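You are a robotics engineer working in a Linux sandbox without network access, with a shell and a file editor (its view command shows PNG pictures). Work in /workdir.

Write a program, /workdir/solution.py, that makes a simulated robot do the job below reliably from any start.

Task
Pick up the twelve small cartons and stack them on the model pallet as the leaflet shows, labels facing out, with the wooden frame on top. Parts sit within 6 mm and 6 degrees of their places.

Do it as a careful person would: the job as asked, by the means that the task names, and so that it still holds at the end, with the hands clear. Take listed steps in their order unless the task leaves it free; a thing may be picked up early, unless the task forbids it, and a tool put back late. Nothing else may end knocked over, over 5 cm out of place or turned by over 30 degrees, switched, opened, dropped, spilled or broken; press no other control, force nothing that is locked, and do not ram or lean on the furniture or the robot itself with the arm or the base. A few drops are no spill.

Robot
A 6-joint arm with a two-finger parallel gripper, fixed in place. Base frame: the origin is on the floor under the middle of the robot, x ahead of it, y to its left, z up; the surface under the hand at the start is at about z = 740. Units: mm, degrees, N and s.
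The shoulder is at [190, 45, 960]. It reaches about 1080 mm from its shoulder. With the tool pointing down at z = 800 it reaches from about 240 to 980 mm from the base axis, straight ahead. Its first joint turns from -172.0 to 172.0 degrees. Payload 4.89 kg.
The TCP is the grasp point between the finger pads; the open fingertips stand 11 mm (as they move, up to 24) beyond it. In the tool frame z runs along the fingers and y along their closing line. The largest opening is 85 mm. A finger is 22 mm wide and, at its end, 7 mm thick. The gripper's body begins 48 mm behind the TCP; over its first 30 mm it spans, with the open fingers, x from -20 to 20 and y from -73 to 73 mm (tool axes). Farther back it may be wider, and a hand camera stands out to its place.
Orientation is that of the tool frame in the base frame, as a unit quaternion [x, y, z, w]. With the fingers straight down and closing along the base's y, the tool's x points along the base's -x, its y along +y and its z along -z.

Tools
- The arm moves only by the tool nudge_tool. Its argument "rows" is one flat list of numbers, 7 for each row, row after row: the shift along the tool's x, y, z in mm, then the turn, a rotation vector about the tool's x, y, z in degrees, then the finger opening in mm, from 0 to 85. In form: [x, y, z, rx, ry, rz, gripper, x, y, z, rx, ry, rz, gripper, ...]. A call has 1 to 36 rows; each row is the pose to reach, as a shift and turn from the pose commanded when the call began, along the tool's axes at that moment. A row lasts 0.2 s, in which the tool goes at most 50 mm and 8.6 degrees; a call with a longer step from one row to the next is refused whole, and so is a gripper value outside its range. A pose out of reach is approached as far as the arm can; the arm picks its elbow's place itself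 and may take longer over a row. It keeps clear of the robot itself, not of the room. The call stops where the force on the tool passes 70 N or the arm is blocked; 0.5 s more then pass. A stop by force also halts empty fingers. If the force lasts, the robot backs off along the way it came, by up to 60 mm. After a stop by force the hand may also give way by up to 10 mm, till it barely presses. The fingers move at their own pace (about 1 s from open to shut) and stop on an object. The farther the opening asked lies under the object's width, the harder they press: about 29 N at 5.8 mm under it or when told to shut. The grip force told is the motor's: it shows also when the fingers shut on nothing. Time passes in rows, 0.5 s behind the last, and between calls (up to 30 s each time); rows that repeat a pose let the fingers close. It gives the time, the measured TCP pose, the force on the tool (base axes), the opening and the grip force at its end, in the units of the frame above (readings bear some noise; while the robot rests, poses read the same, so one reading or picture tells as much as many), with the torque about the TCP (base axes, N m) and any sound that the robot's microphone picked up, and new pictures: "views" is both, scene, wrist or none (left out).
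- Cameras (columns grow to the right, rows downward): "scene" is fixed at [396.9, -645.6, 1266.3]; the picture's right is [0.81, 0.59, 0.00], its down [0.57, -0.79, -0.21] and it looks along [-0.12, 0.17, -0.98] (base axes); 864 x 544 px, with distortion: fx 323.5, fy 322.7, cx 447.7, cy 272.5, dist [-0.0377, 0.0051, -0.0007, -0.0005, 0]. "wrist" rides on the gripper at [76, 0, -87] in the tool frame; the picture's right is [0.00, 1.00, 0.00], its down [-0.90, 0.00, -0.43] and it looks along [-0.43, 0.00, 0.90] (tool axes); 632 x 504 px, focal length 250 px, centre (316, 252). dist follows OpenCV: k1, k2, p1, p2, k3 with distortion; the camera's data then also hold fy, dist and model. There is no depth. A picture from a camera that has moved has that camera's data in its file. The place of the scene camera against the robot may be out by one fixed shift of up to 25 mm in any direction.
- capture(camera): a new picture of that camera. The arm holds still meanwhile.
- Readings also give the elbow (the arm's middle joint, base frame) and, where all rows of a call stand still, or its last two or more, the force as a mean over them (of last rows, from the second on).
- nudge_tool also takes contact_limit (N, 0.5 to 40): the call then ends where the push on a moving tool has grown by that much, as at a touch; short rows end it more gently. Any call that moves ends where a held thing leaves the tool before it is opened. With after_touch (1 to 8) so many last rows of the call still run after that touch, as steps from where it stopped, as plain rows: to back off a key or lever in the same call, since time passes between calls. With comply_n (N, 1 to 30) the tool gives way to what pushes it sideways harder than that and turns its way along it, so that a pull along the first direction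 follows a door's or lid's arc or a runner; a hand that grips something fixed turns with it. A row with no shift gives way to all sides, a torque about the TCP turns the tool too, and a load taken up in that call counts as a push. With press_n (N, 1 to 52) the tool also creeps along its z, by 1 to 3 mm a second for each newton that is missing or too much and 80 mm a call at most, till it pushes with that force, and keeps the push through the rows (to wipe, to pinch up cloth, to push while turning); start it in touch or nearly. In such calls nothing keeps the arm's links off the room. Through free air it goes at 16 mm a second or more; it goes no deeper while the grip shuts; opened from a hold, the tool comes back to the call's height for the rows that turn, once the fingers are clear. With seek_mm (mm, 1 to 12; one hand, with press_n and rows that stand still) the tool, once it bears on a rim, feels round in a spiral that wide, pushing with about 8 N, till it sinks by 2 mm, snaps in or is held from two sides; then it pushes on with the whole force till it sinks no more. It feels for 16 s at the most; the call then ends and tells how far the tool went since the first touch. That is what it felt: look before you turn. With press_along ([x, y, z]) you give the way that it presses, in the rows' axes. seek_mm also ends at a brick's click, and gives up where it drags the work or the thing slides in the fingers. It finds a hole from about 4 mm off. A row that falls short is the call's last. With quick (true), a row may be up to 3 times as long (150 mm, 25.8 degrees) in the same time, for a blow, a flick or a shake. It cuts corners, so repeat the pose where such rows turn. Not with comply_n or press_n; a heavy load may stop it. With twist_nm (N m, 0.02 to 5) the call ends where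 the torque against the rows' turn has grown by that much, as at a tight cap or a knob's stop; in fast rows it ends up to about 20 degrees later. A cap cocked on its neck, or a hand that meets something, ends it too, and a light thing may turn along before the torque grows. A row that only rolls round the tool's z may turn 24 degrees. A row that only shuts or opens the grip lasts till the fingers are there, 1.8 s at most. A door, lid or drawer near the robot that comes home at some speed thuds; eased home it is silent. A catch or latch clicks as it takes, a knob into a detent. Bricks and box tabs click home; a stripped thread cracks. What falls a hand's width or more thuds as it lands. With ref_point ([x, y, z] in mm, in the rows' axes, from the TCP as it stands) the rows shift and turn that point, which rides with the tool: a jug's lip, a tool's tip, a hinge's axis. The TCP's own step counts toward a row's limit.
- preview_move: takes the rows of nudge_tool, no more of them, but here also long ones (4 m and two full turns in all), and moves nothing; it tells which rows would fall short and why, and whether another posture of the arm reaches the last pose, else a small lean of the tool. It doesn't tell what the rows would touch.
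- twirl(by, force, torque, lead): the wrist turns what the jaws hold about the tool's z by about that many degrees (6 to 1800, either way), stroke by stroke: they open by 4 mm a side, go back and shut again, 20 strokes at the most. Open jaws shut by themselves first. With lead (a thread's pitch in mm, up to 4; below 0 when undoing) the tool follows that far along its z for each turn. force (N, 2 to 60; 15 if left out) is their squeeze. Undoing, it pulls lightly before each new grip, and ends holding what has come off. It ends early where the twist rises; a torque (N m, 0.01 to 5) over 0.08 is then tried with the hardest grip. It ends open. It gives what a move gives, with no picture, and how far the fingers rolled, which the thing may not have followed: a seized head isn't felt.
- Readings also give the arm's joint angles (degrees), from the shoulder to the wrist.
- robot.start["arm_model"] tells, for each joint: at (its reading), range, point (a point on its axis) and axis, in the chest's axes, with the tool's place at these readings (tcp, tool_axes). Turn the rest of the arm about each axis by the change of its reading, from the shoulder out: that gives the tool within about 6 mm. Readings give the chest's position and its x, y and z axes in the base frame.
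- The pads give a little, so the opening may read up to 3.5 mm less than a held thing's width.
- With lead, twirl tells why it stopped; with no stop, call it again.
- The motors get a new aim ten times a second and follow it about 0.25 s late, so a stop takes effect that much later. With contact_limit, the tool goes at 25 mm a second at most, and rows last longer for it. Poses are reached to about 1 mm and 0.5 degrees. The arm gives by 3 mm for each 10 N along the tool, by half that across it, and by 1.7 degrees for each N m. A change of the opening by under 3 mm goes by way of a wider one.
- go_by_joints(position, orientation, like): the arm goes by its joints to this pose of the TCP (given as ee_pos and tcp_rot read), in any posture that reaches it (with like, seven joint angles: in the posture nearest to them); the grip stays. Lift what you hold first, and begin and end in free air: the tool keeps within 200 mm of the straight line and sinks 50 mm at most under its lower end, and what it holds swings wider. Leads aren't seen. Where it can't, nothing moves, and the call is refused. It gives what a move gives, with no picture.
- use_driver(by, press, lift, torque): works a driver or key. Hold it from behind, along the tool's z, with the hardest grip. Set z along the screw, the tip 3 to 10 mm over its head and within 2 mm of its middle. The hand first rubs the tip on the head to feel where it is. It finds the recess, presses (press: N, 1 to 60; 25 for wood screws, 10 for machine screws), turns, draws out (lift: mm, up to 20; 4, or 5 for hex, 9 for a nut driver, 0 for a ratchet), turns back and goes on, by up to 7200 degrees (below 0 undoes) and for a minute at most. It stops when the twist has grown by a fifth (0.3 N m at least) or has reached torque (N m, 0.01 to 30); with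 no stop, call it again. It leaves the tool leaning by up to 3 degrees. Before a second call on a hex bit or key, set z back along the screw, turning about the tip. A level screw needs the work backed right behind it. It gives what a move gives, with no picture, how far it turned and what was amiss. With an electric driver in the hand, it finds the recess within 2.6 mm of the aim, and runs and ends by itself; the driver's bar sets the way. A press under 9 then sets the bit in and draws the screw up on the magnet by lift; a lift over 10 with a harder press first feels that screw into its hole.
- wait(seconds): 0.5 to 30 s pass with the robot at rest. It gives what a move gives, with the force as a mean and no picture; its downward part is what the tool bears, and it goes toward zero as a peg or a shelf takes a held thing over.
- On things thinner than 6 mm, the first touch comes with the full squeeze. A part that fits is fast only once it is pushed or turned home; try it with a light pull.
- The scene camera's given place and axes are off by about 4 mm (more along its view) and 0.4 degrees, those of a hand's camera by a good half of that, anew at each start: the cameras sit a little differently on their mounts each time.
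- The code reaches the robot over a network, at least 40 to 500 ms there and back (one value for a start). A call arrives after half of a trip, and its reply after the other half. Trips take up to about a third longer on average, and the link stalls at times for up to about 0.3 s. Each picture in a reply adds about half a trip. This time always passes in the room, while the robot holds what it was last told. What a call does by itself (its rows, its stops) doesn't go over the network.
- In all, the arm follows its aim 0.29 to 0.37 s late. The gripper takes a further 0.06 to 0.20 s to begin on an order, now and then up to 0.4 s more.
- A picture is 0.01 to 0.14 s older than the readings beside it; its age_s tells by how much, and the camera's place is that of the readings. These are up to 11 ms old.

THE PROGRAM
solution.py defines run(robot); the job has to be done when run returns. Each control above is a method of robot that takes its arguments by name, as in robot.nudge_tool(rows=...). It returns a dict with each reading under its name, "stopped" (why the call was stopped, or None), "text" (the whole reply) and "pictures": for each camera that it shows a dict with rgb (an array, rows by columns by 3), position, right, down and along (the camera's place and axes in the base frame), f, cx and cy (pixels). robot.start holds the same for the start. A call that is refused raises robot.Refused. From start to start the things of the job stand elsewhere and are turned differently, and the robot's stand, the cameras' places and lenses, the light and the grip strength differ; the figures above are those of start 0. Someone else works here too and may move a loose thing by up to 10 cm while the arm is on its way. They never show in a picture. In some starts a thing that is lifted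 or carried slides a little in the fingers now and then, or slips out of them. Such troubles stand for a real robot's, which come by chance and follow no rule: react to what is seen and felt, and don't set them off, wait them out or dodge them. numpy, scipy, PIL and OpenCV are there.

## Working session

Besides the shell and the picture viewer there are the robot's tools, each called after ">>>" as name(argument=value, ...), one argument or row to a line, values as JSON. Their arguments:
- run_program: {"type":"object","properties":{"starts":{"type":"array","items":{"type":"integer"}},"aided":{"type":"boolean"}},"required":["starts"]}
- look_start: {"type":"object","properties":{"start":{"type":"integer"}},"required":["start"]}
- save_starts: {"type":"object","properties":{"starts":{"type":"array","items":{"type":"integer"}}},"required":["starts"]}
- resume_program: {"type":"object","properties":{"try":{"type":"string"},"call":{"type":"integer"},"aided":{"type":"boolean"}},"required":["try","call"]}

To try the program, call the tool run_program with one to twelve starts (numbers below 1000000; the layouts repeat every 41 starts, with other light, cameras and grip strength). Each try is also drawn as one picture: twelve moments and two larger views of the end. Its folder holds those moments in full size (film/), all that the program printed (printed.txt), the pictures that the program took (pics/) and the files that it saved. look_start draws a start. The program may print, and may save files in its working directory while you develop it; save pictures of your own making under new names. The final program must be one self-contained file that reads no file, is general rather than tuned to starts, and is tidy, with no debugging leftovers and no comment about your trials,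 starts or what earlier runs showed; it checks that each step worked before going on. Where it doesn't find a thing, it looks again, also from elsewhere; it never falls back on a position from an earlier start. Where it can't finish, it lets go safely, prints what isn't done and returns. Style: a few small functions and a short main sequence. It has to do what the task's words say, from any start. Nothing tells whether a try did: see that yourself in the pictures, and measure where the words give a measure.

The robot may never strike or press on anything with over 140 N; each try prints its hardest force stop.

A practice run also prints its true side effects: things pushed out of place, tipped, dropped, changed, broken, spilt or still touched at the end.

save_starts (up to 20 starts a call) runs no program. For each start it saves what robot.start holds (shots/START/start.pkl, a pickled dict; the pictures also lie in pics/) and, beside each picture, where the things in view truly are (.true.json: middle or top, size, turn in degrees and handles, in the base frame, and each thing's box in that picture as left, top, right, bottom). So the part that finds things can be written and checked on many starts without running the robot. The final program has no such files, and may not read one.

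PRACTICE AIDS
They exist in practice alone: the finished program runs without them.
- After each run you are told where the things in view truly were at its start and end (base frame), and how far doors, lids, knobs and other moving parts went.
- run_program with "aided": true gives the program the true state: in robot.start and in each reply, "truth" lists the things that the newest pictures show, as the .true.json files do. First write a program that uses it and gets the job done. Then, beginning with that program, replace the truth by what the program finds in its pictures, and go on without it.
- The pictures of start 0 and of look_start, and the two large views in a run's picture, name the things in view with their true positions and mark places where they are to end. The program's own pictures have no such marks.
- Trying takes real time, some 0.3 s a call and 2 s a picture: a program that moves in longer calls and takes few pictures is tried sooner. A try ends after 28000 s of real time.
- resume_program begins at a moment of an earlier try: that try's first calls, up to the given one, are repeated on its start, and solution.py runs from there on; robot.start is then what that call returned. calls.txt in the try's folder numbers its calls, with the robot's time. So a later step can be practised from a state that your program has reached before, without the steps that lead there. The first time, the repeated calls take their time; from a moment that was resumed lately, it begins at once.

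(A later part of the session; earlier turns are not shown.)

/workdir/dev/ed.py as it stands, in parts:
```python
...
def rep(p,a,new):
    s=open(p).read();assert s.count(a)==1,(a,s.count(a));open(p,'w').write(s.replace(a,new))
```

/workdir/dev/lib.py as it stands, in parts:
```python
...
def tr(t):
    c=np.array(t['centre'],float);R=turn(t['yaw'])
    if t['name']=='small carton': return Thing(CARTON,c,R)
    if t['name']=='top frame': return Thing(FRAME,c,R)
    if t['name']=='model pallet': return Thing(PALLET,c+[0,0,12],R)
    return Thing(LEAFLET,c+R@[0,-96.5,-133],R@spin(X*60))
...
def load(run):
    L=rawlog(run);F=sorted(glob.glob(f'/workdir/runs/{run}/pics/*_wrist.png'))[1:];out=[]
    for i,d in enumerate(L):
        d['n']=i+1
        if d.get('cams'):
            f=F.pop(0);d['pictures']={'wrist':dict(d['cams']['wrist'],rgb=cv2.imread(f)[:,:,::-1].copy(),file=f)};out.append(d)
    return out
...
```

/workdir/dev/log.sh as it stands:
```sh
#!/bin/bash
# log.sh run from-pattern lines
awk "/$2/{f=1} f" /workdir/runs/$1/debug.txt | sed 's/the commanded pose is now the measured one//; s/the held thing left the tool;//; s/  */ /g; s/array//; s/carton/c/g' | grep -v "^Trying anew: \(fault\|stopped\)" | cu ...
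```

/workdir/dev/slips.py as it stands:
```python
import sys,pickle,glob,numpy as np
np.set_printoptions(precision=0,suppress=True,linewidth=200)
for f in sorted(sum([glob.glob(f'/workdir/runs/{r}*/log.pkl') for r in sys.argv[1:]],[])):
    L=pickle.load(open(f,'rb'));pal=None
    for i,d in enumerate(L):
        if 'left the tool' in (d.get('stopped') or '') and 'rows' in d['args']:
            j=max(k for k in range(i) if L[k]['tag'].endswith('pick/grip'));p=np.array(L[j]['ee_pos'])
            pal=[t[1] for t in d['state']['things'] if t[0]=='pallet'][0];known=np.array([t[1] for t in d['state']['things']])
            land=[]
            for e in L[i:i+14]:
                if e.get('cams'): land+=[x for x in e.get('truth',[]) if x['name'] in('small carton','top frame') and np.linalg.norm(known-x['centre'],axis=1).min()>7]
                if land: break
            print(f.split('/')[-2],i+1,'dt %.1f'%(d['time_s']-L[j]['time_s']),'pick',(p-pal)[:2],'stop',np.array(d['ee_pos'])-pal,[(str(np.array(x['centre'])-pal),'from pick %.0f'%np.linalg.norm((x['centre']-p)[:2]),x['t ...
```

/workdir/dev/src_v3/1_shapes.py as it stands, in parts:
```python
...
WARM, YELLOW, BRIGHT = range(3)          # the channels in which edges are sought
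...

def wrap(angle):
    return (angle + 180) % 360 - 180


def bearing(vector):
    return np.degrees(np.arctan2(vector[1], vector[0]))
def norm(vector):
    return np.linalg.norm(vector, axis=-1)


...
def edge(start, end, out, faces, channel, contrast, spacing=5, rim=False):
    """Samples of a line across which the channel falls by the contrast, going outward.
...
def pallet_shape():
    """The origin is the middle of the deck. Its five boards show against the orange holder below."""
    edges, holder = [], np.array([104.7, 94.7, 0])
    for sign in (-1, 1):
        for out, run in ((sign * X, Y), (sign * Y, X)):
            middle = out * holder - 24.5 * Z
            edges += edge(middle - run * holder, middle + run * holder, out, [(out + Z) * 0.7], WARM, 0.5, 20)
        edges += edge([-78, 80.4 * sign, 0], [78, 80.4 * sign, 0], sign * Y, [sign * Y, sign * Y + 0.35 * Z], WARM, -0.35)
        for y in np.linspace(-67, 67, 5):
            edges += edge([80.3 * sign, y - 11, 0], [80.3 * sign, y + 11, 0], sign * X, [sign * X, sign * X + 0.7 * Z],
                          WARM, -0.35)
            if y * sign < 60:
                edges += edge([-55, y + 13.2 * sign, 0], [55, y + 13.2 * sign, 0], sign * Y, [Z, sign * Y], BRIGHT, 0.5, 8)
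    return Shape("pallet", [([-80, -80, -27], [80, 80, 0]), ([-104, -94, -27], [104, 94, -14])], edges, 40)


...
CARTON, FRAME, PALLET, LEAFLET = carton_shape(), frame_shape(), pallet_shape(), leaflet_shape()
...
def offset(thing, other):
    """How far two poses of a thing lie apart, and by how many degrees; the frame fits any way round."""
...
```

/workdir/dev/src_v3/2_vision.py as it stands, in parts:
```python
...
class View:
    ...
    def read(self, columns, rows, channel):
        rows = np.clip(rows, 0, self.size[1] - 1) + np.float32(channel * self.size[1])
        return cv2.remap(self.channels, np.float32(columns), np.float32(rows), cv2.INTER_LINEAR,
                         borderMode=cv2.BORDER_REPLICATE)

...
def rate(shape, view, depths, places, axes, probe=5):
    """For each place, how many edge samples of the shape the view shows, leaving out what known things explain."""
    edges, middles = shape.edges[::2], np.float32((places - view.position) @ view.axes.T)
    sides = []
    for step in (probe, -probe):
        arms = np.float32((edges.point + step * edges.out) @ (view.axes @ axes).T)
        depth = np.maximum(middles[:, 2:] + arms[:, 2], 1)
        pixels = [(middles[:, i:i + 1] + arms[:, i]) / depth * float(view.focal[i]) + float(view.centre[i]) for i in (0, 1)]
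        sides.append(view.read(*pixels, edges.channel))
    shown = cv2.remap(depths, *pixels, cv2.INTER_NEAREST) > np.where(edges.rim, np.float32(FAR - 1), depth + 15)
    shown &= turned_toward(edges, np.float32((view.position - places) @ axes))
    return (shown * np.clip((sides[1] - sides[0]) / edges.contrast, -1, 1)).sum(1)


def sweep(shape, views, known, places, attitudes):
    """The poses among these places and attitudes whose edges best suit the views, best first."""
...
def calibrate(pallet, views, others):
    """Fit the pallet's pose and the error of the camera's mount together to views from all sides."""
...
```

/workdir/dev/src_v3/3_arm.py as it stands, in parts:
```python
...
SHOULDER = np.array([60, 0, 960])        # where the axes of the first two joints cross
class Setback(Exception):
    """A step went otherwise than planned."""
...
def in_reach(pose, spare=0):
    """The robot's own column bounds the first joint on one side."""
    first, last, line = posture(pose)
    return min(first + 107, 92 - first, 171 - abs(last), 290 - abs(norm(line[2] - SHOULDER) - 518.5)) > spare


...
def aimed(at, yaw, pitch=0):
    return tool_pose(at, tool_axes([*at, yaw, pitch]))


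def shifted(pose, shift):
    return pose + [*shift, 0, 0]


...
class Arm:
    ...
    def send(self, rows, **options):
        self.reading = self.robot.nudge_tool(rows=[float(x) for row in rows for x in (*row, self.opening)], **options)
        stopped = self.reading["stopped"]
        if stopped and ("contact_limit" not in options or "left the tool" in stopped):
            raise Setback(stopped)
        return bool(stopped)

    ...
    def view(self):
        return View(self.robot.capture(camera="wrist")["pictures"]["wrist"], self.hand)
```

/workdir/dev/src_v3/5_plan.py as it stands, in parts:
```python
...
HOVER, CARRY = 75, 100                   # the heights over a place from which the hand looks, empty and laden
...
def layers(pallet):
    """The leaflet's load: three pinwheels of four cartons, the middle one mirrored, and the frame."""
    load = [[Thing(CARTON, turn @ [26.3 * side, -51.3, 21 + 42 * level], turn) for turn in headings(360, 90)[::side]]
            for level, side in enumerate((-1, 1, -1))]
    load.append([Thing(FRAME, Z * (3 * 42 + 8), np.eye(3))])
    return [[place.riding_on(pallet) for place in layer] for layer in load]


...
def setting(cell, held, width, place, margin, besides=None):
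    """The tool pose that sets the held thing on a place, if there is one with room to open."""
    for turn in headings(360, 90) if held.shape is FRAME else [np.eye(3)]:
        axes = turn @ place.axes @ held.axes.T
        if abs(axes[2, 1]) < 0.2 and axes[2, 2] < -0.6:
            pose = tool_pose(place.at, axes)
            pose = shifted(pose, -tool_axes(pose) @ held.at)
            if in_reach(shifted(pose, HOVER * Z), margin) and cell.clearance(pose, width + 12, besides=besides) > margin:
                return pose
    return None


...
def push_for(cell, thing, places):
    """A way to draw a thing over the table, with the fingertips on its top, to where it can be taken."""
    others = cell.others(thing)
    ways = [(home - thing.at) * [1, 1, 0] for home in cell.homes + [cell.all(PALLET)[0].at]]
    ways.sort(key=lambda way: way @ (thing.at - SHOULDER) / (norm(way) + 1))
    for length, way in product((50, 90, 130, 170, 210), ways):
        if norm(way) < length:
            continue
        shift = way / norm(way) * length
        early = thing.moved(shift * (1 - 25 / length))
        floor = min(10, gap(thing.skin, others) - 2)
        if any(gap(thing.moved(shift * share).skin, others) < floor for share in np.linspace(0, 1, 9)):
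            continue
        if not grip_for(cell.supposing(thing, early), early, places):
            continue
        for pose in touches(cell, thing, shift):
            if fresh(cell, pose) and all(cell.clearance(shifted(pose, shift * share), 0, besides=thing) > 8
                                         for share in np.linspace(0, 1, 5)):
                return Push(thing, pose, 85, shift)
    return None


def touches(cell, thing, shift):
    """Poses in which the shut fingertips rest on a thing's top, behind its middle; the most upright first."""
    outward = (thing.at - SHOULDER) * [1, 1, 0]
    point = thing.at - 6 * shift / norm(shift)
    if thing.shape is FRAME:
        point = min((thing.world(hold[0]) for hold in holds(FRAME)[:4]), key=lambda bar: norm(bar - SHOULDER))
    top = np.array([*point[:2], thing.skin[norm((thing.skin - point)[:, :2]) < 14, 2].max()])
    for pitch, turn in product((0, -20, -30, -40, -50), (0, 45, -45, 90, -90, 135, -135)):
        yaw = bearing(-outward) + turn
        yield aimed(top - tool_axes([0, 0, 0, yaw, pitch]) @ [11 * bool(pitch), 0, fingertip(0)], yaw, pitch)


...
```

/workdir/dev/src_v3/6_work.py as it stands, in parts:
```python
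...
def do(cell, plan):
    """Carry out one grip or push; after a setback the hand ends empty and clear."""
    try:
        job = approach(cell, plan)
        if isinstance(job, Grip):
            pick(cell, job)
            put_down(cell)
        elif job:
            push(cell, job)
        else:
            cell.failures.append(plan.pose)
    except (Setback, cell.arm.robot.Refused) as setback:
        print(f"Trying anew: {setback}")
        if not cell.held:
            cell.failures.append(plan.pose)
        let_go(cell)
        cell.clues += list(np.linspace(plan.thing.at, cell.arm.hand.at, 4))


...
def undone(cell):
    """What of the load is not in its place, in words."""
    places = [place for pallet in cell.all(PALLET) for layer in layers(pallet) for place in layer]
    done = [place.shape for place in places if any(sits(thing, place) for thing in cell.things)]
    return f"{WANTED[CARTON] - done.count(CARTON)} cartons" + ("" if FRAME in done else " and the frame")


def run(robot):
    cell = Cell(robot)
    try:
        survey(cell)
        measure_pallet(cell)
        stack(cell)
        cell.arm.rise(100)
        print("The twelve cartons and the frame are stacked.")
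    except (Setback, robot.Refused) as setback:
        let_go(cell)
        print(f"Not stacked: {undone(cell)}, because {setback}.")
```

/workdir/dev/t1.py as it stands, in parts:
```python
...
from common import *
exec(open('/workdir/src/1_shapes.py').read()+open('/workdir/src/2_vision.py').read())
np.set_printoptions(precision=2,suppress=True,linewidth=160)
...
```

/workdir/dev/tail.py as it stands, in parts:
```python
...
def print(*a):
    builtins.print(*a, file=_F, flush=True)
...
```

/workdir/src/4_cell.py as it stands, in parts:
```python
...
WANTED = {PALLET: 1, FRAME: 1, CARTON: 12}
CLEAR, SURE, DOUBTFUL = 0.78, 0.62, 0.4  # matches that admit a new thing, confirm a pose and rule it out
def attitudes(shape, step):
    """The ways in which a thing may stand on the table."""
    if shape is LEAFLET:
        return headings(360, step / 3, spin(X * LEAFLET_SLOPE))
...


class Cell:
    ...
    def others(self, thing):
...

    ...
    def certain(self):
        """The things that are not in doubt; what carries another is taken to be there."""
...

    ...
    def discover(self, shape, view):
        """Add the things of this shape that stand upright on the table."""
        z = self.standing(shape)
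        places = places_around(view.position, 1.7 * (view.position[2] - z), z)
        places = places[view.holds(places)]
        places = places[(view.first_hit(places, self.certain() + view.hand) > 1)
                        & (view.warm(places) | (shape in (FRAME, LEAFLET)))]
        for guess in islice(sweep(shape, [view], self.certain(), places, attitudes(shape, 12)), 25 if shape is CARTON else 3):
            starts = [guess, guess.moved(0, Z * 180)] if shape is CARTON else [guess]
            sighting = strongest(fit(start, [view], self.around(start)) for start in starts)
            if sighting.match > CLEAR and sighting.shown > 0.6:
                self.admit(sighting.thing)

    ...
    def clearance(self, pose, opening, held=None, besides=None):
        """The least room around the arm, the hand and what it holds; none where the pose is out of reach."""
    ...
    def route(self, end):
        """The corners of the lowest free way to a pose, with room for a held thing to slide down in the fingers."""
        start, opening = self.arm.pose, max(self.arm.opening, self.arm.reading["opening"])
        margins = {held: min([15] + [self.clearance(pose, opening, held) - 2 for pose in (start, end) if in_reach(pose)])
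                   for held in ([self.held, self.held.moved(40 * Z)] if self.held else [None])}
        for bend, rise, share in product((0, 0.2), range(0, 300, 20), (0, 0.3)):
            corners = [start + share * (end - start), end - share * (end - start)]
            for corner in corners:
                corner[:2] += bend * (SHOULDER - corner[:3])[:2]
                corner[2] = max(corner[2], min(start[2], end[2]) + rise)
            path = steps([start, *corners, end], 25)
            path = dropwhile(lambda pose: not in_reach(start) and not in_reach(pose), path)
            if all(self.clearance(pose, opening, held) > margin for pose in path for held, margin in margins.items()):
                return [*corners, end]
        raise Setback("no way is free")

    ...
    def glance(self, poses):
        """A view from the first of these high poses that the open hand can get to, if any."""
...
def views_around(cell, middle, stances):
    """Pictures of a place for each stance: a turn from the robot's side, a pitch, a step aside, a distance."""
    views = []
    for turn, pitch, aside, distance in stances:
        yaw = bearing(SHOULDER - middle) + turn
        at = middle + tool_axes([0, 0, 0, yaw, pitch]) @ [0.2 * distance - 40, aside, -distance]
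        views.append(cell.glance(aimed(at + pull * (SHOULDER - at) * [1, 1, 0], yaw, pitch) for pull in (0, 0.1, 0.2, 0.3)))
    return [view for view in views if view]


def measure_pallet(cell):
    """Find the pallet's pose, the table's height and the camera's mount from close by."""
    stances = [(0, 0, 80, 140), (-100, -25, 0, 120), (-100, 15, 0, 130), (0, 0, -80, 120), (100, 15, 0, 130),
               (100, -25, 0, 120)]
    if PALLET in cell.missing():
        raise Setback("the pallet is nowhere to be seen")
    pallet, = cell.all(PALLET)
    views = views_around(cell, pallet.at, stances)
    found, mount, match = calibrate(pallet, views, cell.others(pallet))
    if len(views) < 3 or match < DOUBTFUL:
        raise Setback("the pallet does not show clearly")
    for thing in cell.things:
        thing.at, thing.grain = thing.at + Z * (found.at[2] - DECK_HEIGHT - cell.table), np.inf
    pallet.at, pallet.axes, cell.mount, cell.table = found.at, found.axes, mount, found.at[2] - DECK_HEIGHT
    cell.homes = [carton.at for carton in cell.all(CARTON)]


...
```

```bash
cd /workdir; PYTHONPATH=dev python - <<'E'
from ed import *
p='src/1_shapes.py'
rep(p,'''def wrap(angle):
    return (angle + 180) % 360 - 180


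''','')
rep(p,'''        edges += edge([-78, 80.4 * sign, 0], [78, 80.4 * sign, 0], sign * Y, [sign * Y, sign * Y + 0.35 * Z], WARM, -0.35)
        for y in np.linspace(-67, 67, 5):
            edges += edge([80.3 * sign, y - 11, 0], [80.3 * sign, y + 11, 0], sign * X, [sign * X, sign * X + 0.7 * Z],
                          WARM, -0.35)
            if y * sign < 60:
                edges += edge([-55, y + 13.2 * sign, 0], [55, y + 13.2 * sign, 0], sign * Y, [Z, sign * Y], BRIGHT, 0.5, 8)
''','''        edges += edge([-78, 80.4 * sign, 0], [78, 80.4 * sign, 0], side, [side, side + 0.35 * Z], WARM, -0.35)
        for y in np.linspace(-67, 67, 5):
            edges += edge([80.3 * sign, y - 11, 0], [80.3 * sign, y + 11, 0], end, [end, end + 0.7 * Z], WARM, -0.35)
            if y * sign < 60:
                edges += edge([-55, y + 13.2 * sign, 0], [55, y + 13.2 * sign, 0], side, [Z, side], BRIGHT, 0.5, 8)
''')
rep(p,'''        for out, run in ((sign * X, Y), (sign * Y, X)):
''','''        end, side = sign * X, sign * Y
        for out, run in ((end, Y), (side, X)):
''')
p='src/2_vision.py'
rep(p,'''        pixels = [(middles[:, i:i + 1] + arms[:, i]) / depth * float(view.focal[i]) + float(view.centre[i]) for i in (0, 1)]
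''','''        pixels = [(middles[:, i:i + 1] + arms[:, i]) / depth * float(view.focal[i]) + float(view.centre[i])
                  for i in (0, 1)]
''')
p='src/3_arm.py'
rep(p,'''        self.reading = self.robot.nudge_tool(rows=[float(x) for row in rows for x in (*row, self.opening)], **options)
''','''        rows = [float(x) for row in rows for x in (*row, self.opening)]
        try:
            self.reading = self.robot.nudge_tool(rows=rows, **options)
        except self.robot.Refused as refusal:
            raise Setback(refusal) from refusal
''')
p='src/4_cell.py'
rep(p,'''        for guess in islice(sweep(shape, [view], self.certain(), places, attitudes(shape, 12)), 25 if shape is CARTON else 3):
''','''        guesses = sweep(shape, [view], self.certain(), places, attitudes(shape, 12))
        for guess in islice(guesses, 25 if shape is CARTON else 3):
''')
rep(p,'''        margins = {held: min([15] + [self.clearance(pose, opening, held) - 2 for pose in (start, end) if in_reach(pose)])
''','''        ends = list(filter(in_reach, (start, end)))
        margins = {held: min([15] + [self.clearance(pose, opening, held) - 2 for pose in ends])
''')
rep(p,'''        views.append(cell.glance(aimed(at + pull * (SHOULDER - at) * [1, 1, 0], yaw, pitch) for pull in (0, 0.1, 0.2, 0.3)))
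''','''        inward = (SHOULDER - at) * [1, 1, 0]
        views.append(cell.glance(aimed(at + pull * inward, yaw, pitch) for pull in (0, 0.1, 0.2, 0.3)))
''')
rep(p,'''    found, mount, match = calibrate(pallet, views, cell.others(pallet))
    if len(views) < 3 or match < DOUBTFUL:
''','''    if len(views) < 3:
        raise Setback("the hand cannot get around the pallet")
    found, mount, match = calibrate(pallet, views, cell.others(pallet))
    if match < DOUBTFUL:
''')
p='src/5_plan.py'
rep(p,'''            if in_reach(shifted(pose, HOVER * Z), margin) and cell.clearance(pose, width + 12, besides=besides) > margin:
''','''            reached = in_reach(shifted(pose, HOVER * Z), margin)
            if reached and cell.clearance(pose, width + 12, besides=besides) > margin:
''')
rep(p,'touches(cell, thing, shift):\n            if','touches(thing, shift):\n            if')
rep(p,'def touches(cell, thing, shift)','def touches(thing, shift)')
p='src/6_work.py'
rep(p,'except (Setback, cell.arm.robot.Refused) as setback','except Setback as setback')
rep(p,'except (Setback, robot.Refused) as setback','except Setback as setback')
rep(p,'''    return f"{WANTED[CARTON] - done.count(CARTON)} cartons" + ("" if FRAME in done else " and the frame")''','''    return f"{WANTED[CARTON] - done.count(CARTON)} of the cartons" + ("" if FRAME in done else " and the frame")''')
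E
awk 'length>120{print FILENAME": "FNR": "length}' src/*; dev/build.sh; cd dev; python - <<'E'
from lib import *
import importlib
g={};exec(open('/workdir/dev/src_v3/1_shapes.py').read(),g)
print((g['PALLET'].edges.tobytes()==PALLET.edges.tobytes()))
E
```

```text
1203 solution.py
True
```

>>> run_program(
  starts=[35,36,37,38,39,100,101,102,103,104,105,106],
  aided=true,
)

```text
start 35: the program ran to its end; ended at 494 s after 235 calls; force stops 0; side effects: none; picture: runs/018_start35/film.png
truly, at the start (base frame, mm): small carton middle [408.0, -426.0, 761.0], turned -147.0 degrees; small carton middle [513.0, -761.0, 761.0], turned -45.0 degrees; small carton middle [330.0, -620.0, 761.0], turned 36.0 degrees; small carton middle [621.0, -675.0, 761.0], turned -150.0 degrees; small carton middle [279.0, -550.0, 761.0], turned -142.0 degrees; small carton middle [163.0, -692.0, 761.0], turned 40.0 degrees; small carton middle [279.0, -777.0, 761.0], turned 27.0 degrees; small carton middle [395.0, -898.0, 761.0], turned -68.0 degrees; small carton middle [544.0, -292.0, 761.0], turned -101.0 degrees; small carton middle [630.0, -371.0, 761.0], turned -131.0 degrees; small carton middle [723.0, -211.0, 761.0], turned -111.0 degrees; small carton middle [737.0, -469.0, 761.0], turned 73.0 degrees; top frame middle [870.0, -309.0, 748.0], turned -152.0 degrees
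truly, at the end (base frame, mm): small carton middle [480.0, -553.0, 788.0], turned -45.0 degrees; small carton middle [552.0, -479.0, 830.0], turned 135.0 degrees; small carton middle [588.0, -553.0, 830.0], turned 44.0 degrees; small carton middle [516.0, -477.0, 788.0], turned -135.0 degrees; small carton middle [514.0, -588.0, 830.0], turned -45.0 degrees; small carton middle [587.0, -517.0, 872.0], turned 135.0 degrees; small carton middle [479.0, -552.0, 872.0], turned -45.0 degrees; small carton middle [551.0, -589.0, 872.0], turned 44.0 degrees; small carton middle [480.0, -514.0, 830.0], turned -135.0 degrees; small carton middle [587.0, -516.0, 788.0], turned 135.0 degrees; small carton middle [517.0, -478.0, 872.0], turned -136.0 degrees; small carton middle [550.0, -590.0, 788.0], turned 44.0 degrees; top frame middle [534.0, -533.0, 901.0], turned -135.0 degrees; model pallet middle [534.0, -534.0, 755.0], turned -135.0 degrees
PUSH 201 426.5 carton [ 397.7 -906.3  807.1  110.4  -20. ] 85 [-16.   47.4   0. ] err [ 0.  -0.7 -1.4] 0.2 tilt 0/0
The twelve cartons and the frame are stacked.
END 235 494.4 real 748 cpu 38

start 36: the program ran to its end; ended at 404 s after 194 calls; force stops 0; side effects: none; picture: runs/018_start36/film.png
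truly, at the start (base frame, mm): small carton middle [253.0, -447.0, 761.0], turned -125.0 degrees; small carton middle [164.0, -707.0, 761.0], turned 39.0 degrees; small carton middle [161.0, -537.0, 761.0], turned 115.0 degrees; small carton middle [269.0, -812.0, 761.0], turned -90.0 degrees; small carton middle [75.0, -675.0, 761.0], turned 52.0 degrees; small carton middle [339.0, -685.0, 761.0], turned 84.0 degrees; small carton middle [246.0, -609.0, 761.0], turned 33.0 degrees; small carton middle [589.0, -584.0, 761.0], turned -129.0 degrees; small carton middle [455.0, -264.0, 761.0], turned 72.0 degrees; small carton middle [352.0, -344.0, 761.0], turned 147.0 degrees; small carton middle [556.0, -337.0, 761.0], turned 31.0 degrees; small carton middle [653.0, -462.0, 761.0], turned -85.0 degrees; top frame middle [746.0, -175.0, 748.0], turned -6.0 degrees
truly, at the end (base frame, mm): small carton middle [483.0, -483.0, 788.0], turned 135.0 degrees; small carton middle [411.0, -443.0, 872.0], turned -135.0 degrees; small carton middle [373.0, -516.0, 872.0], turned -45.0 degrees; small carton middle [484.0, -480.0, 872.0], turned 135.0 degrees; small carton middle [447.0, -554.0, 872.0], turned 46.0 degrees; small carton middle [445.0, -441.0, 830.0], turned 135.0 degrees; small carton middle [411.0, -443.0, 788.0], turned -135.0 degrees; small carton middle [411.0, -554.0, 830.0], turned -45.0 degrees; small carton middle [375.0, -516.0, 788.0], turned -45.0 degrees; small carton middle [446.0, -553.0, 788.0], turned 45.0 degrees; small carton middle [373.0, -481.0, 830.0], turned -135.0 degrees; top frame middle [428.0, -500.0, 901.0], turned -45.0 degrees; model pallet middle [428.0, -499.0, 755.0], turned -135.0 degrees; leaflet middle [683.0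, -743.0, 873.0], turned -138.0 degrees
The twelve cartons and the frame are stacked.
END 194 403.6 real 648 cpu 37

start 37: the program ran to its end; ended at 425 s after 206 calls; force stops 0; side effects: none; picture: runs/018_start37/film.png
truly, at the start (base frame, mm): small carton middle [264.0, -496.0, 761.0], turned 39.0 degrees; small carton middle [352.0, -531.0, 761.0], turned -132.0 degrees; small carton middle [402.0, -626.0, 761.0], turned 47.0 degrees; small carton middle [491.0, -687.0, 761.0], turned -149.0 degrees; small carton middle [147.0, -603.0, 761.0], turned -20.0 degrees; small carton middle [248.0, -694.0, 761.0], turned -64.0 degrees; small carton middle [435.0, -856.0, 761.0], turned 178.0 degrees; small carton middle [279.0, -839.0, 761.0], turned 39.0 degrees; small carton middle [618.0, -218.0, 761.0], turned -92.0 degrees; small carton middle [898.0, -453.0, 761.0], turned -44.0 degrees; small carton middle [487.0, -274.0, 761.0], turned 115.0 degrees; small carton middle [727.0, -341.0, 761.0], turned 6.0 degrees; top frame middle [855.0, -162.0, 748.0], turned 5.0 degrees; model pallet middle [534.0, -463.0, 755.0], turned -135.0 degrees; leaflet middle [743.0, -694.0, 873.0], turned -125.0 degrees
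truly, at the end (base frame, mm): small carton middle [550.0, -408.0, 830.0], turned 135.0 degrees; small carton middle [480.0, -481.0, 788.0], turned -45.0 degrees; small carton middle [589.0, -444.0, 788.0], turned 136.0 degrees; small carton middle [553.0, -518.0, 788.0], turned 45.0 degrees; small carton middle [589.0, -444.0, 872.0], turned 135.0 degrees; small carton middle [479.0, -482.0, 872.0], turned -45.0 degrees; small carton middle [516.0, -408.0, 872.0], turned -135.0 degrees; small carton middle [551.0, -519.0, 872.0], turned 45.0 degrees; small carton middle [479.0, -444.0, 830.0], turned -135.0 degrees; small carton middle [516.0, -518.0, 830.0], turned -45.0 degrees; small carton middle [515.0, -408.0, 788.0], turned -135.0 degrees; small carton middle [590.0, -479.0, 830.0], turned 45.0 degrees; top frame middle [534.0, -462.0, 901.0], turned 45.0 degrees; model pallet middle [534.0, -463.0, 755.0], turned -135.0 degrees; leaflet middle [743.0, -694.0, 873.0], turned -125.0 degrees
The twelve cartons and the frame are stacked.
END 206 425.4 real 655 cpu 29

start 38: the program ran to its end; ended at 757 s after 322 calls; force stops 0; side effects: none; picture: runs/018_start38/film.png
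truly, at the start (base frame, mm): small carton middle [351.0, -453.0, 761.0], turned 168.0 degrees; small carton middle [466.0, -319.0, 761.0], turned 30.0 degrees; small carton middle [619.0, -611.0, 761.0], turned 19.0 degrees; small carton middle [321.0, -679.0, 761.0], turned -44.0 degrees; small carton middle [176.0, -579.0, 761.0], turned -91.0 degrees; small carton middle [247.0, -777.0, 761.0], turned -70.0 degrees; small carton middle [473.0, -573.0, 761.0], turned -48.0 degrees; small carton middle [362.0, -852.0, 761.0], turned -165.0 degrees; small carton middle [599.0, -162.0, 761.0], turned -146.0 degrees; small carton middle [633.0, -246.0, 761.0], turned -136.0 degrees; small carton middle [742.0, -251.0, 761.0], turned -138.0 degrees; small carton middle [874.0, -292.0, 761.0], turned -66.0 degrees; top frame middle [794.0, -54.0, 748.0], turned 166.0 degrees
truly, at the end (base frame, mm): small carton middle [623.0, -410.0, 788.0], turned 135.0 degrees; small carton middle [589.0, -482.0, 788.0], turned 45.0 degrees; small carton middle [514.0, -445.0, 872.0], turned -46.0 degrees; small carton middle [552.0, -372.0, 872.0], turned -135.0 degrees; small carton middle [586.0, -482.0, 872.0], turned 45.0 degrees; small carton middle [551.0, -373.0, 788.0], turned -135.0 degrees; small carton middle [624.0, -410.0, 872.0], turned 135.0 degrees; small carton middle [513.0, -410.0, 830.0], turned -135.0 degrees; small carton middle [514.0, -445.0, 788.0], turned -45.0 degrees; small carton middle [586.0, -373.0, 830.0], turned 135.0 degrees; small carton middle [551.0, -482.0, 830.0], turned -45.0 degrees; top frame middle [568.0, -427.0, 901.0], turned 135.0 degrees; model pallet middle [569.0, -429.0, 755.0], turned -135.0 degrees; leaflet middle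 [853.0, -613.0, 873.0], turned -138.0 degrees
RUMMAGE 88 3 30s c [ 461. -479.  776.] [-0.3  0.2  0.9] err [-0.8  0.7 -2. ] 0.2 tilt 19/19
RUMMAGE 88 3 31s c [ 515. -565.  764.] [ 0. -1. -0.] err [-0.   1.8 -0.8] 0.2 tilt 90/91
Trying anew: the arm fell short
The twelve cartons and the frame are stacked.
END 322 757.2 real 1185 cpu 140

start 39: the program ran to its end; ended at 472 s after 211 calls; force stops 0; side effects: none; picture: runs/018_start39/film.png
truly, at the start (base frame, mm): small carton middle [254.0, -453.0, 761.0], turned -130.0 degrees; small carton middle [306.0, -542.0, 761.0], turned -144.0 degrees; small carton middle [388.0, -606.0, 761.0], turned 49.0 degrees; small carton middle [497.0, -644.0, 761.0], turned 14.0 degrees; small carton middle [39.0, -670.0, 761.0], turned -136.0 degrees; small carton middle [142.0, -569.0, 761.0], turned 17.0 degrees; small carton middle [215.0, -712.0, 761.0], turned 118.0 degrees; small carton middle [341.0, -806.0, 761.0], turned -78.0 degrees; small carton middle [559.0, -178.0, 761.0], turned 67.0 degrees; small carton middle [351.0, -341.0, 761.0], turned 66.0 degrees; small carton middle [648.0, -262.0, 761.0], turned -154.0 degrees; small carton middle [735.0, -367.0, 761.0], turned -16.0 degrees; top frame middle [840.0, -178.0, 748.0], turned 10.0 degrees; model pallet middle [499.0, -428.0, 755.0], turned -135.0 degrees
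truly, at the end (base frame, mm): small carton middle [480.0, -482.0, 830.0], turned -45.0 degrees; small carton middle [517.0, -481.0, 788.0], turned 45.0 degrees; small carton middle [480.0, -374.0, 788.0], turned -136.0 degrees; small carton middle [553.0, -409.0, 788.0], turned 135.0 degrees; small carton middle [552.0, -408.0, 872.0], turned 136.0 degrees; small carton middle [443.0, -446.0, 872.0], turned -45.0 degrees; small carton middle [480.0, -373.0, 872.0], turned -135.0 degrees; small carton middle [516.0, -483.0, 872.0], turned 45.0 degrees; small carton middle [516.0, -372.0, 830.0], turned 136.0 degrees; small carton middle [443.0, -445.0, 788.0], turned -45.0 degrees; small carton middle [553.0, -447.0, 830.0], turned 45.0 degrees; small carton middle [444.0, -410.0, 830.0], turned -135.0 degrees; top frame middle [499.0, -427.0, 901.0], turned 45.0 degrees; model pallet middle [499.0, -428.0, 755.0], turned -135.0 degrees; leaflet middle [695.0, -695.0, 873.0], turned -140.0 degrees
The twelve cartons and the frame are stacked.
END 211 471.7 real 729 cpu 33

start 100: the program ran to its end; ended at 436 s after 202 calls; force stops 0; side effects: none; picture: runs/018_start100/film.png
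truly, at the start (base frame, mm): small carton middle [350.0, -485.0, 761.0], turned -137.0 degrees; small carton middle [380.0, -574.0, 761.0], turned -138.0 degrees; small carton middle [435.0, -638.0, 761.0], turned 34.0 degrees; small carton middle [523.0, -731.0, 761.0], turned 167.0 degrees; small carton middle [236.0, -571.0, 761.0], turned -143.0 degrees; small carton middle [288.0, -690.0, 761.0], turned 35.0 degrees; small carton middle [319.0, -802.0, 761.0], turned -114.0 degrees; small carton middle [525.0, -915.0, 761.0], turned 12.0 degrees; small carton middle [635.0, -256.0, 761.0], turned 31.0 degrees; small carton middle [450.0, -406.0, 761.0], turned 21.0 degrees; small carton middle [696.0, -593.0, 761.0], turned -145.0 degrees; small carton middle [779.0, -473.0, 761.0], turned 42.0 degrees; top frame middle [865.0, -208.0, 748.0], turned -51.0 degrees; model pallet middle [569.0, -499.0, 755.0], turned -135.0 degrees
truly, at the end (base frame, mm): small carton middle [515.0, -480.0, 830.0], turned -135.0 degrees; small carton middle [587.0, -553.0, 788.0], turned 45.0 degrees; small carton middle [623.0, -480.0, 788.0], turned 135.0 degrees; small carton middle [551.0, -552.0, 830.0], turned -44.0 degrees; small carton middle [516.0, -518.0, 872.0], turned -45.0 degrees; small carton middle [551.0, -445.0, 872.0], turned -135.0 degrees; small carton middle [623.0, -480.0, 872.0], turned 135.0 degrees; small carton middle [587.0, -554.0, 872.0], turned 45.0 degrees; small carton middle [586.0, -444.0, 830.0], turned 135.0 degrees; small carton middle [514.0, -515.0, 788.0], turned -45.0 degrees; small carton middle [550.0, -444.0, 788.0], turned -135.0 degrees; small carton middle [625.0, -516.0, 830.0], turned 45.0 degrees; top frame middle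 [570.0, -498.0, 901.0], turned -45.0 degrees; model pallet middle [569.0, -499.0, 755.0], turned -135.0 degrees; leaflet middle [831.0, -686.0, 873.0], turned -136.0 degrees
PUSH 168 357.4 carton [ 524.1 -913.3  805.3  117.   -40. ] 85 [-67.4 156.1   0. ] err [-0.1  0.8 -2.4] -0.6 tilt 0/0
The twelve cartons and the frame are stacked.
END 202 436.2 real 683 cpu 42

start 101: the program ran to its end; ended at 530 s after 207 calls; force stops 0; side effects: none; picture: runs/018_start101/film.png
truly, at the start (base frame, mm): small carton middle [207.0, -632.0, 761.0], turned 76.0 degrees; small carton middle [295.0, -689.0, 761.0], turned -131.0 degrees; small carton middle [367.0, -726.0, 761.0], turned -140.0 degrees; small carton middle [498.0, -817.0, 761.0], turned -103.0 degrees; small carton middle [337.0, -508.0, 761.0], turned 102.0 degrees; small carton middle [450.0, -964.0, 761.0], turned -150.0 degrees; small carton middle [178.0, -798.0, 761.0], turned 168.0 degrees; small carton middle [318.0, -916.0, 761.0], turned 83.0 degrees; small carton middle [551.0, -333.0, 761.0], turned -107.0 degrees; small carton middle [597.0, -727.0, 761.0], turned 41.0 degrees; small carton middle [646.0, -485.0, 761.0], turned -16.0 degrees; small carton middle [863.0, -436.0, 761.0], turned -20.0 degrees; top frame middle [709.0, -218.0, 748.0], turned -101.0 degrees; model pallet middle [499.0, -569.0, 755.0], turned -135.0 degrees
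truly, at the end (base frame, mm): small carton middle [554.0, -585.0, 830.0], turned 45.0 degrees; small carton middle [444.0, -551.0, 830.0], turned -135.0 degrees; small carton middle [445.0, -587.0, 788.0], turned -45.0 degrees; small carton middle [516.0, -626.0, 872.0], turned 45.0 degrees; small carton middle [554.0, -551.0, 872.0], turned 135.0 degrees; small carton middle [481.0, -513.0, 872.0], turned -135.0 degrees; small carton middle [517.0, -514.0, 830.0], turned 135.0 degrees; small carton middle [554.0, -551.0, 788.0], turned 135.0 degrees; small carton middle [479.0, -515.0, 788.0], turned -135.0 degrees; small carton middle [444.0, -588.0, 872.0], turned -45.0 degrees; top frame middle [499.0, -571.0, 901.0], turned -135.0 degrees; model pallet middle [499.0, -569.0, 755.0], turned -135.0 degrees; leaflet middle [782.0, -763.0, 873.0], turned -134.0 degrees
PUSH 172 435.4 carton [ 450.  -962.6  806.5  112.1  -40. ] 85 [-53.8 161.3   0. ] err [ 0.8  0.5 -1.1] -0.2 tilt 0/0
The twelve cartons and the frame are stacked.
END 207 529.9 real 794 cpu 45

start 102: the program ran to its end; ended at 383 s after 188 calls; force stops 0; side effects: none; picture: runs/018_start102/film.png
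truly, at the start (base frame, mm): small carton middle [258.0, -496.0, 761.0], turned -127.0 degrees; small carton middle [370.0, -378.0, 761.0], turned -14.0 degrees; small carton middle [370.0, -579.0, 761.0], turned 142.0 degrees; small carton middle [506.0, -656.0, 761.0], turned 39.0 degrees; small carton middle [117.0, -628.0, 761.0], turned 121.0 degrees; small carton middle [210.0, -691.0, 761.0], turned 39.0 degrees; small carton middle [304.0, -784.0, 761.0], turned -104.0 degrees; small carton middle [443.0, -830.0, 761.0], turned 142.0 degrees; small carton middle [600.0, -146.0, 761.0], turned 61.0 degrees; small carton middle [631.0, -252.0, 761.0], turned 49.0 degrees; small carton middle [783.0, -420.0, 761.0], turned 104.0 degrees; small carton middle [712.0, -527.0, 761.0], turned -120.0 degrees; top frame middle [831.0, -213.0, 748.0], turned -112.0 degrees; model pallet middle [534.0, -463.0, 755.0], turned -135.0 degrees
truly, at the end (base frame, mm): small carton middle [479.0, -446.0, 830.0], turned -135.0 degrees; small carton middle [477.0, -482.0, 788.0], turned -45.0 degrees; small carton middle [553.0, -516.0, 788.0], turned 45.0 degrees; small carton middle [589.0, -445.0, 788.0], turned 135.0 degrees; small carton middle [552.0, -517.0, 872.0], turned 45.0 degrees; small carton middle [588.0, -444.0, 872.0], turned 135.0 degrees; small carton middle [516.0, -408.0, 872.0], turned -135.0 degrees; small carton middle [479.0, -480.0, 872.0], turned -45.0 degrees; small carton middle [517.0, -519.0, 830.0], turned -45.0 degrees; small carton middle [589.0, -481.0, 830.0], turned 45.0 degrees; small carton middle [550.0, -407.0, 830.0], turned 135.0 degrees; small carton middle [517.0, -408.0, 788.0], turned -135.0 degrees; top frame middle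 [534.0, -463.0, 901.0], turned -135.0 degrees; model pallet middle [534.0, -463.0, 755.0], turned -135.0 degrees; leaflet middle [762.0, -715.0, 873.0], turned -138.0 degrees
The twelve cartons and the frame are stacked.
END 188 383.2 real 602 cpu 26

start 103: the program ran to its end; ended at 470 s after 210 calls; force stops 0; side effects: none; picture: runs/018_start103/film.png
truly, at the start (base frame, mm): small carton middle [247.0, -536.0, 761.0], turned -142.0 degrees; small carton middle [255.0, -664.0, 761.0], turned -127.0 degrees; small carton middle [354.0, -705.0, 761.0], turned 30.0 degrees; small carton middle [461.0, -755.0, 761.0], turned -174.0 degrees; small carton middle [38.0, -723.0, 761.0], turned 91.0 degrees; small carton middle [168.0, -799.0, 761.0], turned 40.0 degrees; small carton middle [110.0, -642.0, 761.0], turned -51.0 degrees; small carton middle [260.0, -869.0, 761.0], turned -88.0 degrees; small carton middle [364.0, -398.0, 761.0], turned -101.0 degrees; small carton middle [767.0, -348.0, 761.0], turned 153.0 degrees; small carton middle [657.0, -436.0, 761.0], turned -102.0 degrees; small carton middle [596.0, -632.0, 761.0], turned -163.0 degrees; top frame middle [733.0, -150.0, 748.0], turned 49.0 degrees; model pallet middle [463.0, -534.0, 755.0], turned -135.0 degrees
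truly, at the end (base frame, mm): small carton middle [481.0, -479.0, 830.0], turned 135.0 degrees; small carton middle [410.0, -516.0, 830.0], turned -135.0 degrees; small carton middle [517.0, -516.0, 788.0], turned 135.0 degrees; small carton middle [518.0, -551.0, 830.0], turned 45.0 degrees; small carton middle [482.0, -588.0, 872.0], turned 45.0 degrees; small carton middle [519.0, -517.0, 872.0], turned 135.0 degrees; small carton middle [408.0, -551.0, 872.0], turned -45.0 degrees; small carton middle [447.0, -479.0, 872.0], turned -135.0 degrees; small carton middle [408.0, -552.0, 788.0], turned -45.0 degrees; small carton middle [445.0, -589.0, 830.0], turned -45.0 degrees; small carton middle [481.0, -589.0, 788.0], turned 45.0 degrees; small carton middle [446.0, -478.0, 788.0], turned -135.0 degrees; top frame middle [462.0, -535.0, 901.0], turned 45.0 degrees; model pallet middle [463.0, -534.0, 755.0], turned -135.0 degrees; leaflet middle [689.0, -779.0, 873.0], turned -134.0 degrees
The twelve cartons and the frame are stacked.
END 210 469.5 real 706 cpu 26

start 104: the program ran to its end; ended at 414 s after 190 calls; force stops 0; side effects: none; picture: runs/018_start104/film.png
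truly, at the start (base frame, mm): small carton middle [342.0, -492.0, 761.0], turned 9.0 degrees; small carton middle [385.0, -621.0, 761.0], turned -149.0 degrees; small carton middle [599.0, -703.0, 761.0], turned 5.0 degrees; small carton middle [395.0, -768.0, 761.0], turned -141.0 degrees; small carton middle [268.0, -598.0, 761.0], turned 14.0 degrees; small carton middle [180.0, -741.0, 761.0], turned 58.0 degrees; small carton middle [242.0, -792.0, 761.0], turned -139.0 degrees; small carton middle [382.0, -898.0, 761.0], turned -127.0 degrees; small carton middle [617.0, -279.0, 761.0], turned -9.0 degrees; small carton middle [482.0, -351.0, 761.0], turned -62.0 degrees; small carton middle [687.0, -601.0, 761.0], turned 57.0 degrees; small carton middle [725.0, -444.0, 761.0], turned 132.0 degrees; top frame middle [888.0, -282.0, 748.0], turned 53.0 degrees
truly, at the end (base frame, mm): small carton middle [588.0, -554.0, 830.0], turned 45.0 degrees; small carton middle [515.0, -479.0, 788.0], turned -135.0 degrees; small carton middle [588.0, -515.0, 788.0], turned 136.0 degrees; small carton middle [514.0, -588.0, 830.0], turned -45.0 degrees; small carton middle [478.0, -551.0, 872.0], turned -45.0 degrees; small carton middle [552.0, -588.0, 872.0], turned 45.0 degrees; small carton middle [515.0, -479.0, 872.0], turned -135.0 degrees; small carton middle [588.0, -515.0, 872.0], turned 135.0 degrees; small carton middle [480.0, -515.0, 830.0], turned -135.0 degrees; small carton middle [551.0, -589.0, 788.0], turned 45.0 degrees; small carton middle [478.0, -551.0, 788.0], turned -45.0 degrees; small carton middle [551.0, -478.0, 830.0], turned 135.0 degrees; top frame middle [534.0, -534.0, 901.0], turned 45.0 degrees; model pallet middle [534.0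, -534.0, 755.0], turned -135.0 degrees; leaflet middle [785.0, -779.0, 873.0], turned -132.0 degrees
The twelve cartons and the frame are stacked.
END 190 414.2 real 644 cpu 30

start 105: the program ran to its end; ended at 479 s after 217 calls; force stops 0; side effects: none; picture: runs/018_start105/film.png
truly, at the start (base frame, mm): small carton middle [285.0, -551.0, 761.0], turned -153.0 degrees; small carton middle [389.0, -606.0, 761.0], turned 10.0 degrees; small carton middle [723.0, -558.0, 761.0], turned 46.0 degrees; small carton middle [526.0, -739.0, 761.0], turned 50.0 degrees; small carton middle [135.0, -675.0, 761.0], turned 26.0 degrees; small carton middle [256.0, -695.0, 761.0], turned -138.0 degrees; small carton middle [436.0, -696.0, 761.0], turned -140.0 degrees; small carton middle [406.0, -940.0, 761.0], turned 29.0 degrees; small carton middle [692.0, -155.0, 761.0], turned -138.0 degrees; small carton middle [578.0, -259.0, 761.0], turned 1.0 degrees; small carton middle [706.0, -363.0, 761.0], turned 110.0 degrees; small carton middle [839.0, -464.0, 761.0], turned 57.0 degrees; top frame middle [904.0, -195.0, 748.0], turned -68.0 degrees
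truly, at the end (base frame, mm): small carton middle [553.0, -554.0, 830.0], turned -45.0 degrees; small carton middle [623.0, -479.0, 788.0], turned 135.0 degrees; small carton middle [514.0, -516.0, 788.0], turned -45.0 degrees; small carton middle [586.0, -442.0, 830.0], turned 135.0 degrees; small carton middle [623.0, -480.0, 872.0], turned 135.0 degrees; small carton middle [551.0, -445.0, 872.0], turned -135.0 degrees; small carton middle [625.0, -516.0, 830.0], turned 45.0 degrees; small carton middle [587.0, -554.0, 872.0], turned 46.0 degrees; small carton middle [513.0, -515.0, 872.0], turned -45.0 degrees; small carton middle [586.0, -554.0, 788.0], turned 45.0 degrees; small carton middle [551.0, -444.0, 788.0], turned -135.0 degrees; small carton middle [513.0, -482.0, 830.0], turned -135.0 degrees; top frame middle [571.0, -499.0, 901.0], turned -45.0 degrees; model pallet middle [569.0, -499.0, 755.0], turned -135.0 degrees; leaflet middle [848.0, -690.0, 873.0], turned -137.0 degrees
Trying anew: the fingers did not close on the carton
PUSH 183 403.0 carton [ 407.3 -941.9  807.2  110.3  -30. ] 85 [-38.3 124.2   0. ] err [ 0.4  1.4 -1.3] 0.4 tilt 0/0
The twelve cartons and the frame are stacked.
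END 217 478.7 real 758 cpu 52

start 106: the program ran to its end; ended at 617 s after 251 calls; force stops 0; side effects: none; picture: runs/018_start106/film.png
truly, at the start (base frame, mm): small carton middle [212.0, -415.0, 761.0], turned 143.0 degrees; small carton middle [187.0, -543.0, 761.0], turned -129.0 degrees; small carton middle [286.0, -586.0, 761.0], turned -163.0 degrees; small carton middle [370.0, -683.0, 761.0], turned -60.0 degrees; small carton middle [51.0, -566.0, 761.0], turned 146.0 degrees; small carton middle [99.0, -658.0, 761.0], turned 49.0 degrees; small carton middle [139.0, -763.0, 761.0], turned -108.0 degrees; small carton middle [322.0, -847.0, 761.0], turned -55.0 degrees; small carton middle [283.0, -334.0, 761.0], turned -59.0 degrees; small carton middle [420.0, -251.0, 761.0], turned 59.0 degrees; small carton middle [568.0, -238.0, 761.0], turned 155.0 degrees; small carton middle [679.0, -340.0, 761.0], turned -38.0 degrees; top frame middle [691.0, -135.0, 748.0], turned -41.0 degrees; model pallet middle [392.0, -463.0, 755.0], turned -135.0 degrees
truly, at the end (base frame, mm): small carton middle [410.0, -518.0, 788.0], turned 45.0 degrees; small carton middle [447.0, -481.0, 830.0], turned 45.0 degrees; small carton middle [374.0, -408.0, 788.0], turned -135.0 degrees; small carton middle [410.0, -409.0, 830.0], turned 135.0 degrees; small carton middle [374.0, -409.0, 872.0], turned -135.0 degrees; small carton middle [337.0, -480.0, 872.0], turned -45.0 degrees; small carton middle [409.0, -518.0, 872.0], turned 45.0 degrees; small carton middle [448.0, -446.0, 872.0], turned 135.0 degrees; small carton middle [447.0, -446.0, 788.0], turned 135.0 degrees; small carton middle [337.0, -480.0, 788.0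], turned -45.0 degrees; small carton middle [337.0, -446.0, 830.0], turned -135.0 degrees; small carton middle [375.0, -517.0, 830.0], turned -45.0 degrees; top frame middle [392.0, -463.0, 901.0], turned -45.0 degrees; model pallet middle [392.0, -463.0, 755.0], turned -135.0 degrees; leaflet middle [646.0, -686.0, 873.0], turned -129.0 degrees
The twelve cartons and the frame are stacked.
END 251 617.2 real 888 cpu 39
```

```bash
cd /workdir; python dev/slips.py 018; grep -n "fell short" runs/018_start38/debug.txt; dev/log.sh 018_start38 'PICK 7' 75; cat dev/calls.py
```

```text
018_start103 81 dt 2.3 pick [-215.   -3.] stop [-217.   -2.  108.] [('[-224.   -3.   -4.]', 'from pick 9', 0)]
018_start106 116 dt 5.2 pick [176. 226.] stop [ 27.  90. 187.] [('[122. 176.  -4.]', 'from pick 74', 0)]
018_start106 132 dt 2.5 pick [120. 178.] stop [119. 178. 107.] [('[122. 178.  -4.]', 'from pick 2', 0)]
018_start106 174 dt 2.2 pick [-293. -194.] stop [-293. -194.  107.] [('[-293. -190.   -4.]', 'from pick 4', 0)]
018_start35 67 dt 3.8 pick [211.  82.] stop [ 41. -33. 149.] [('[171.  56.  -3.]', 'from pick 48', 2)]
018_start35 176 dt 5.8 pick [-367. -158.] stop [-87. -42. 230.] [('[-212.  -96.   -5.]', 'from pick 167', 0)]
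018_start38 215 dt 4.7 pick [295. 154.] stop [125.  50. 188.] [('[280. 123.  -3.]', 'from pick 34', 0)]
018_start39 186 dt 5.2 pick [352. 188.] stop [ 54. -37. 250.] [('[156. 116. -15.]', 'from pick 209', 1)]
77:Trying anew: the arm fell short
import sys,pickle,numpy as np
np.set_printoptions(precision=1,suppress=True,linewidth=200)
L=pickle.load(open(f'/workdir/runs/{sys.argv[1]}/log.pkl','rb'))
for r in sys.argv[2:]:
  a,b=map(int,r.split('-'))
  for i in range(a,b+1):
    d=L[i-1];A=d['args'];rows=np.array(A.get('rows',[])).reshape(-1,7)
    print(i,d['time_s'],d['tag'],np.array(d['ee_pos']),d['opening'],np.array(d['force']),len(rows),rows[-1] if len(rows) else '',{k:v for k,v in A.items() if k!='rows'},(d.get('stopped') or '')[:60] if len(rows) else '')
```

```bash
cd /workdir/dev; cat > endchk.py <<'E'
from lib import *
for f in sorted(sum([glob.glob(f'/workdir/runs/{r}*/log.pkl') for r in sys.argv[1:]],[])):
    L=pickle.load(open(f,'rb'));last={}
    for d in L:
        if d.get('cams'):
            for t in d.get('truth',[]): last[t['name']]=t
    pal=tr(last['model pallet']);E=[]
    for layer in layers(pal):
        for p in layer:
            n='top frame' if p.shape is FRAME else 'small carton';got=None
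            for d in L:
                if d.get('cams'):
                    for t in d.get('truth',[]):
                        if t['name']==n and norm(np.array(t['centre'])-p.at)<15: got=t
            E.append(offset(tr(got),p) if got else (99,99))
    E=np.array(E);print(f.split('/')[-2],'max mm %.1f deg %.1f mean %.1f'%(*E.max(0),E[:,0].mean()))
E
python endchk.py 017 018
```

```text
017_start25 max mm 3.0 deg 0.0 mean 1.5
017_start26 max mm 2.5 deg 1.0 mean 1.1
017_start27 max mm 3.2 deg 1.0 mean 1.4
017_start29 max mm 1.7 deg 1.0 mean 1.1
017_start30 max mm 3.2 deg 0.0 mean 1.6
017_start34 max mm 2.5 deg 1.0 mean 1.5
018_start100 max mm 2.3 deg 1.0 mean 1.4
018_start101 max mm 2.5 deg 0.0 mean 1.3
018_start102 max mm 2.5 deg 0.0 mean 1.1
018_start103 max mm 1.9 deg 0.0 mean 1.0
018_start104 max mm 2.5 deg 1.0 mean 1.4
018_start105 max mm 2.5 deg 1.0 mean 1.4
018_start106 max mm 1.3 deg 0.0 mean 0.7
018_start35 max mm 2.5 deg 1.0 mean 1.5
018_start36 max mm 3.2 deg 1.0 mean 1.3
018_start37 max mm 2.0 deg 1.0 mean 1.2
018_start38 max mm 3.0 deg 1.0 mean 1.8
018_start39 max mm 3.0 deg 1.0 mean 1.4
```

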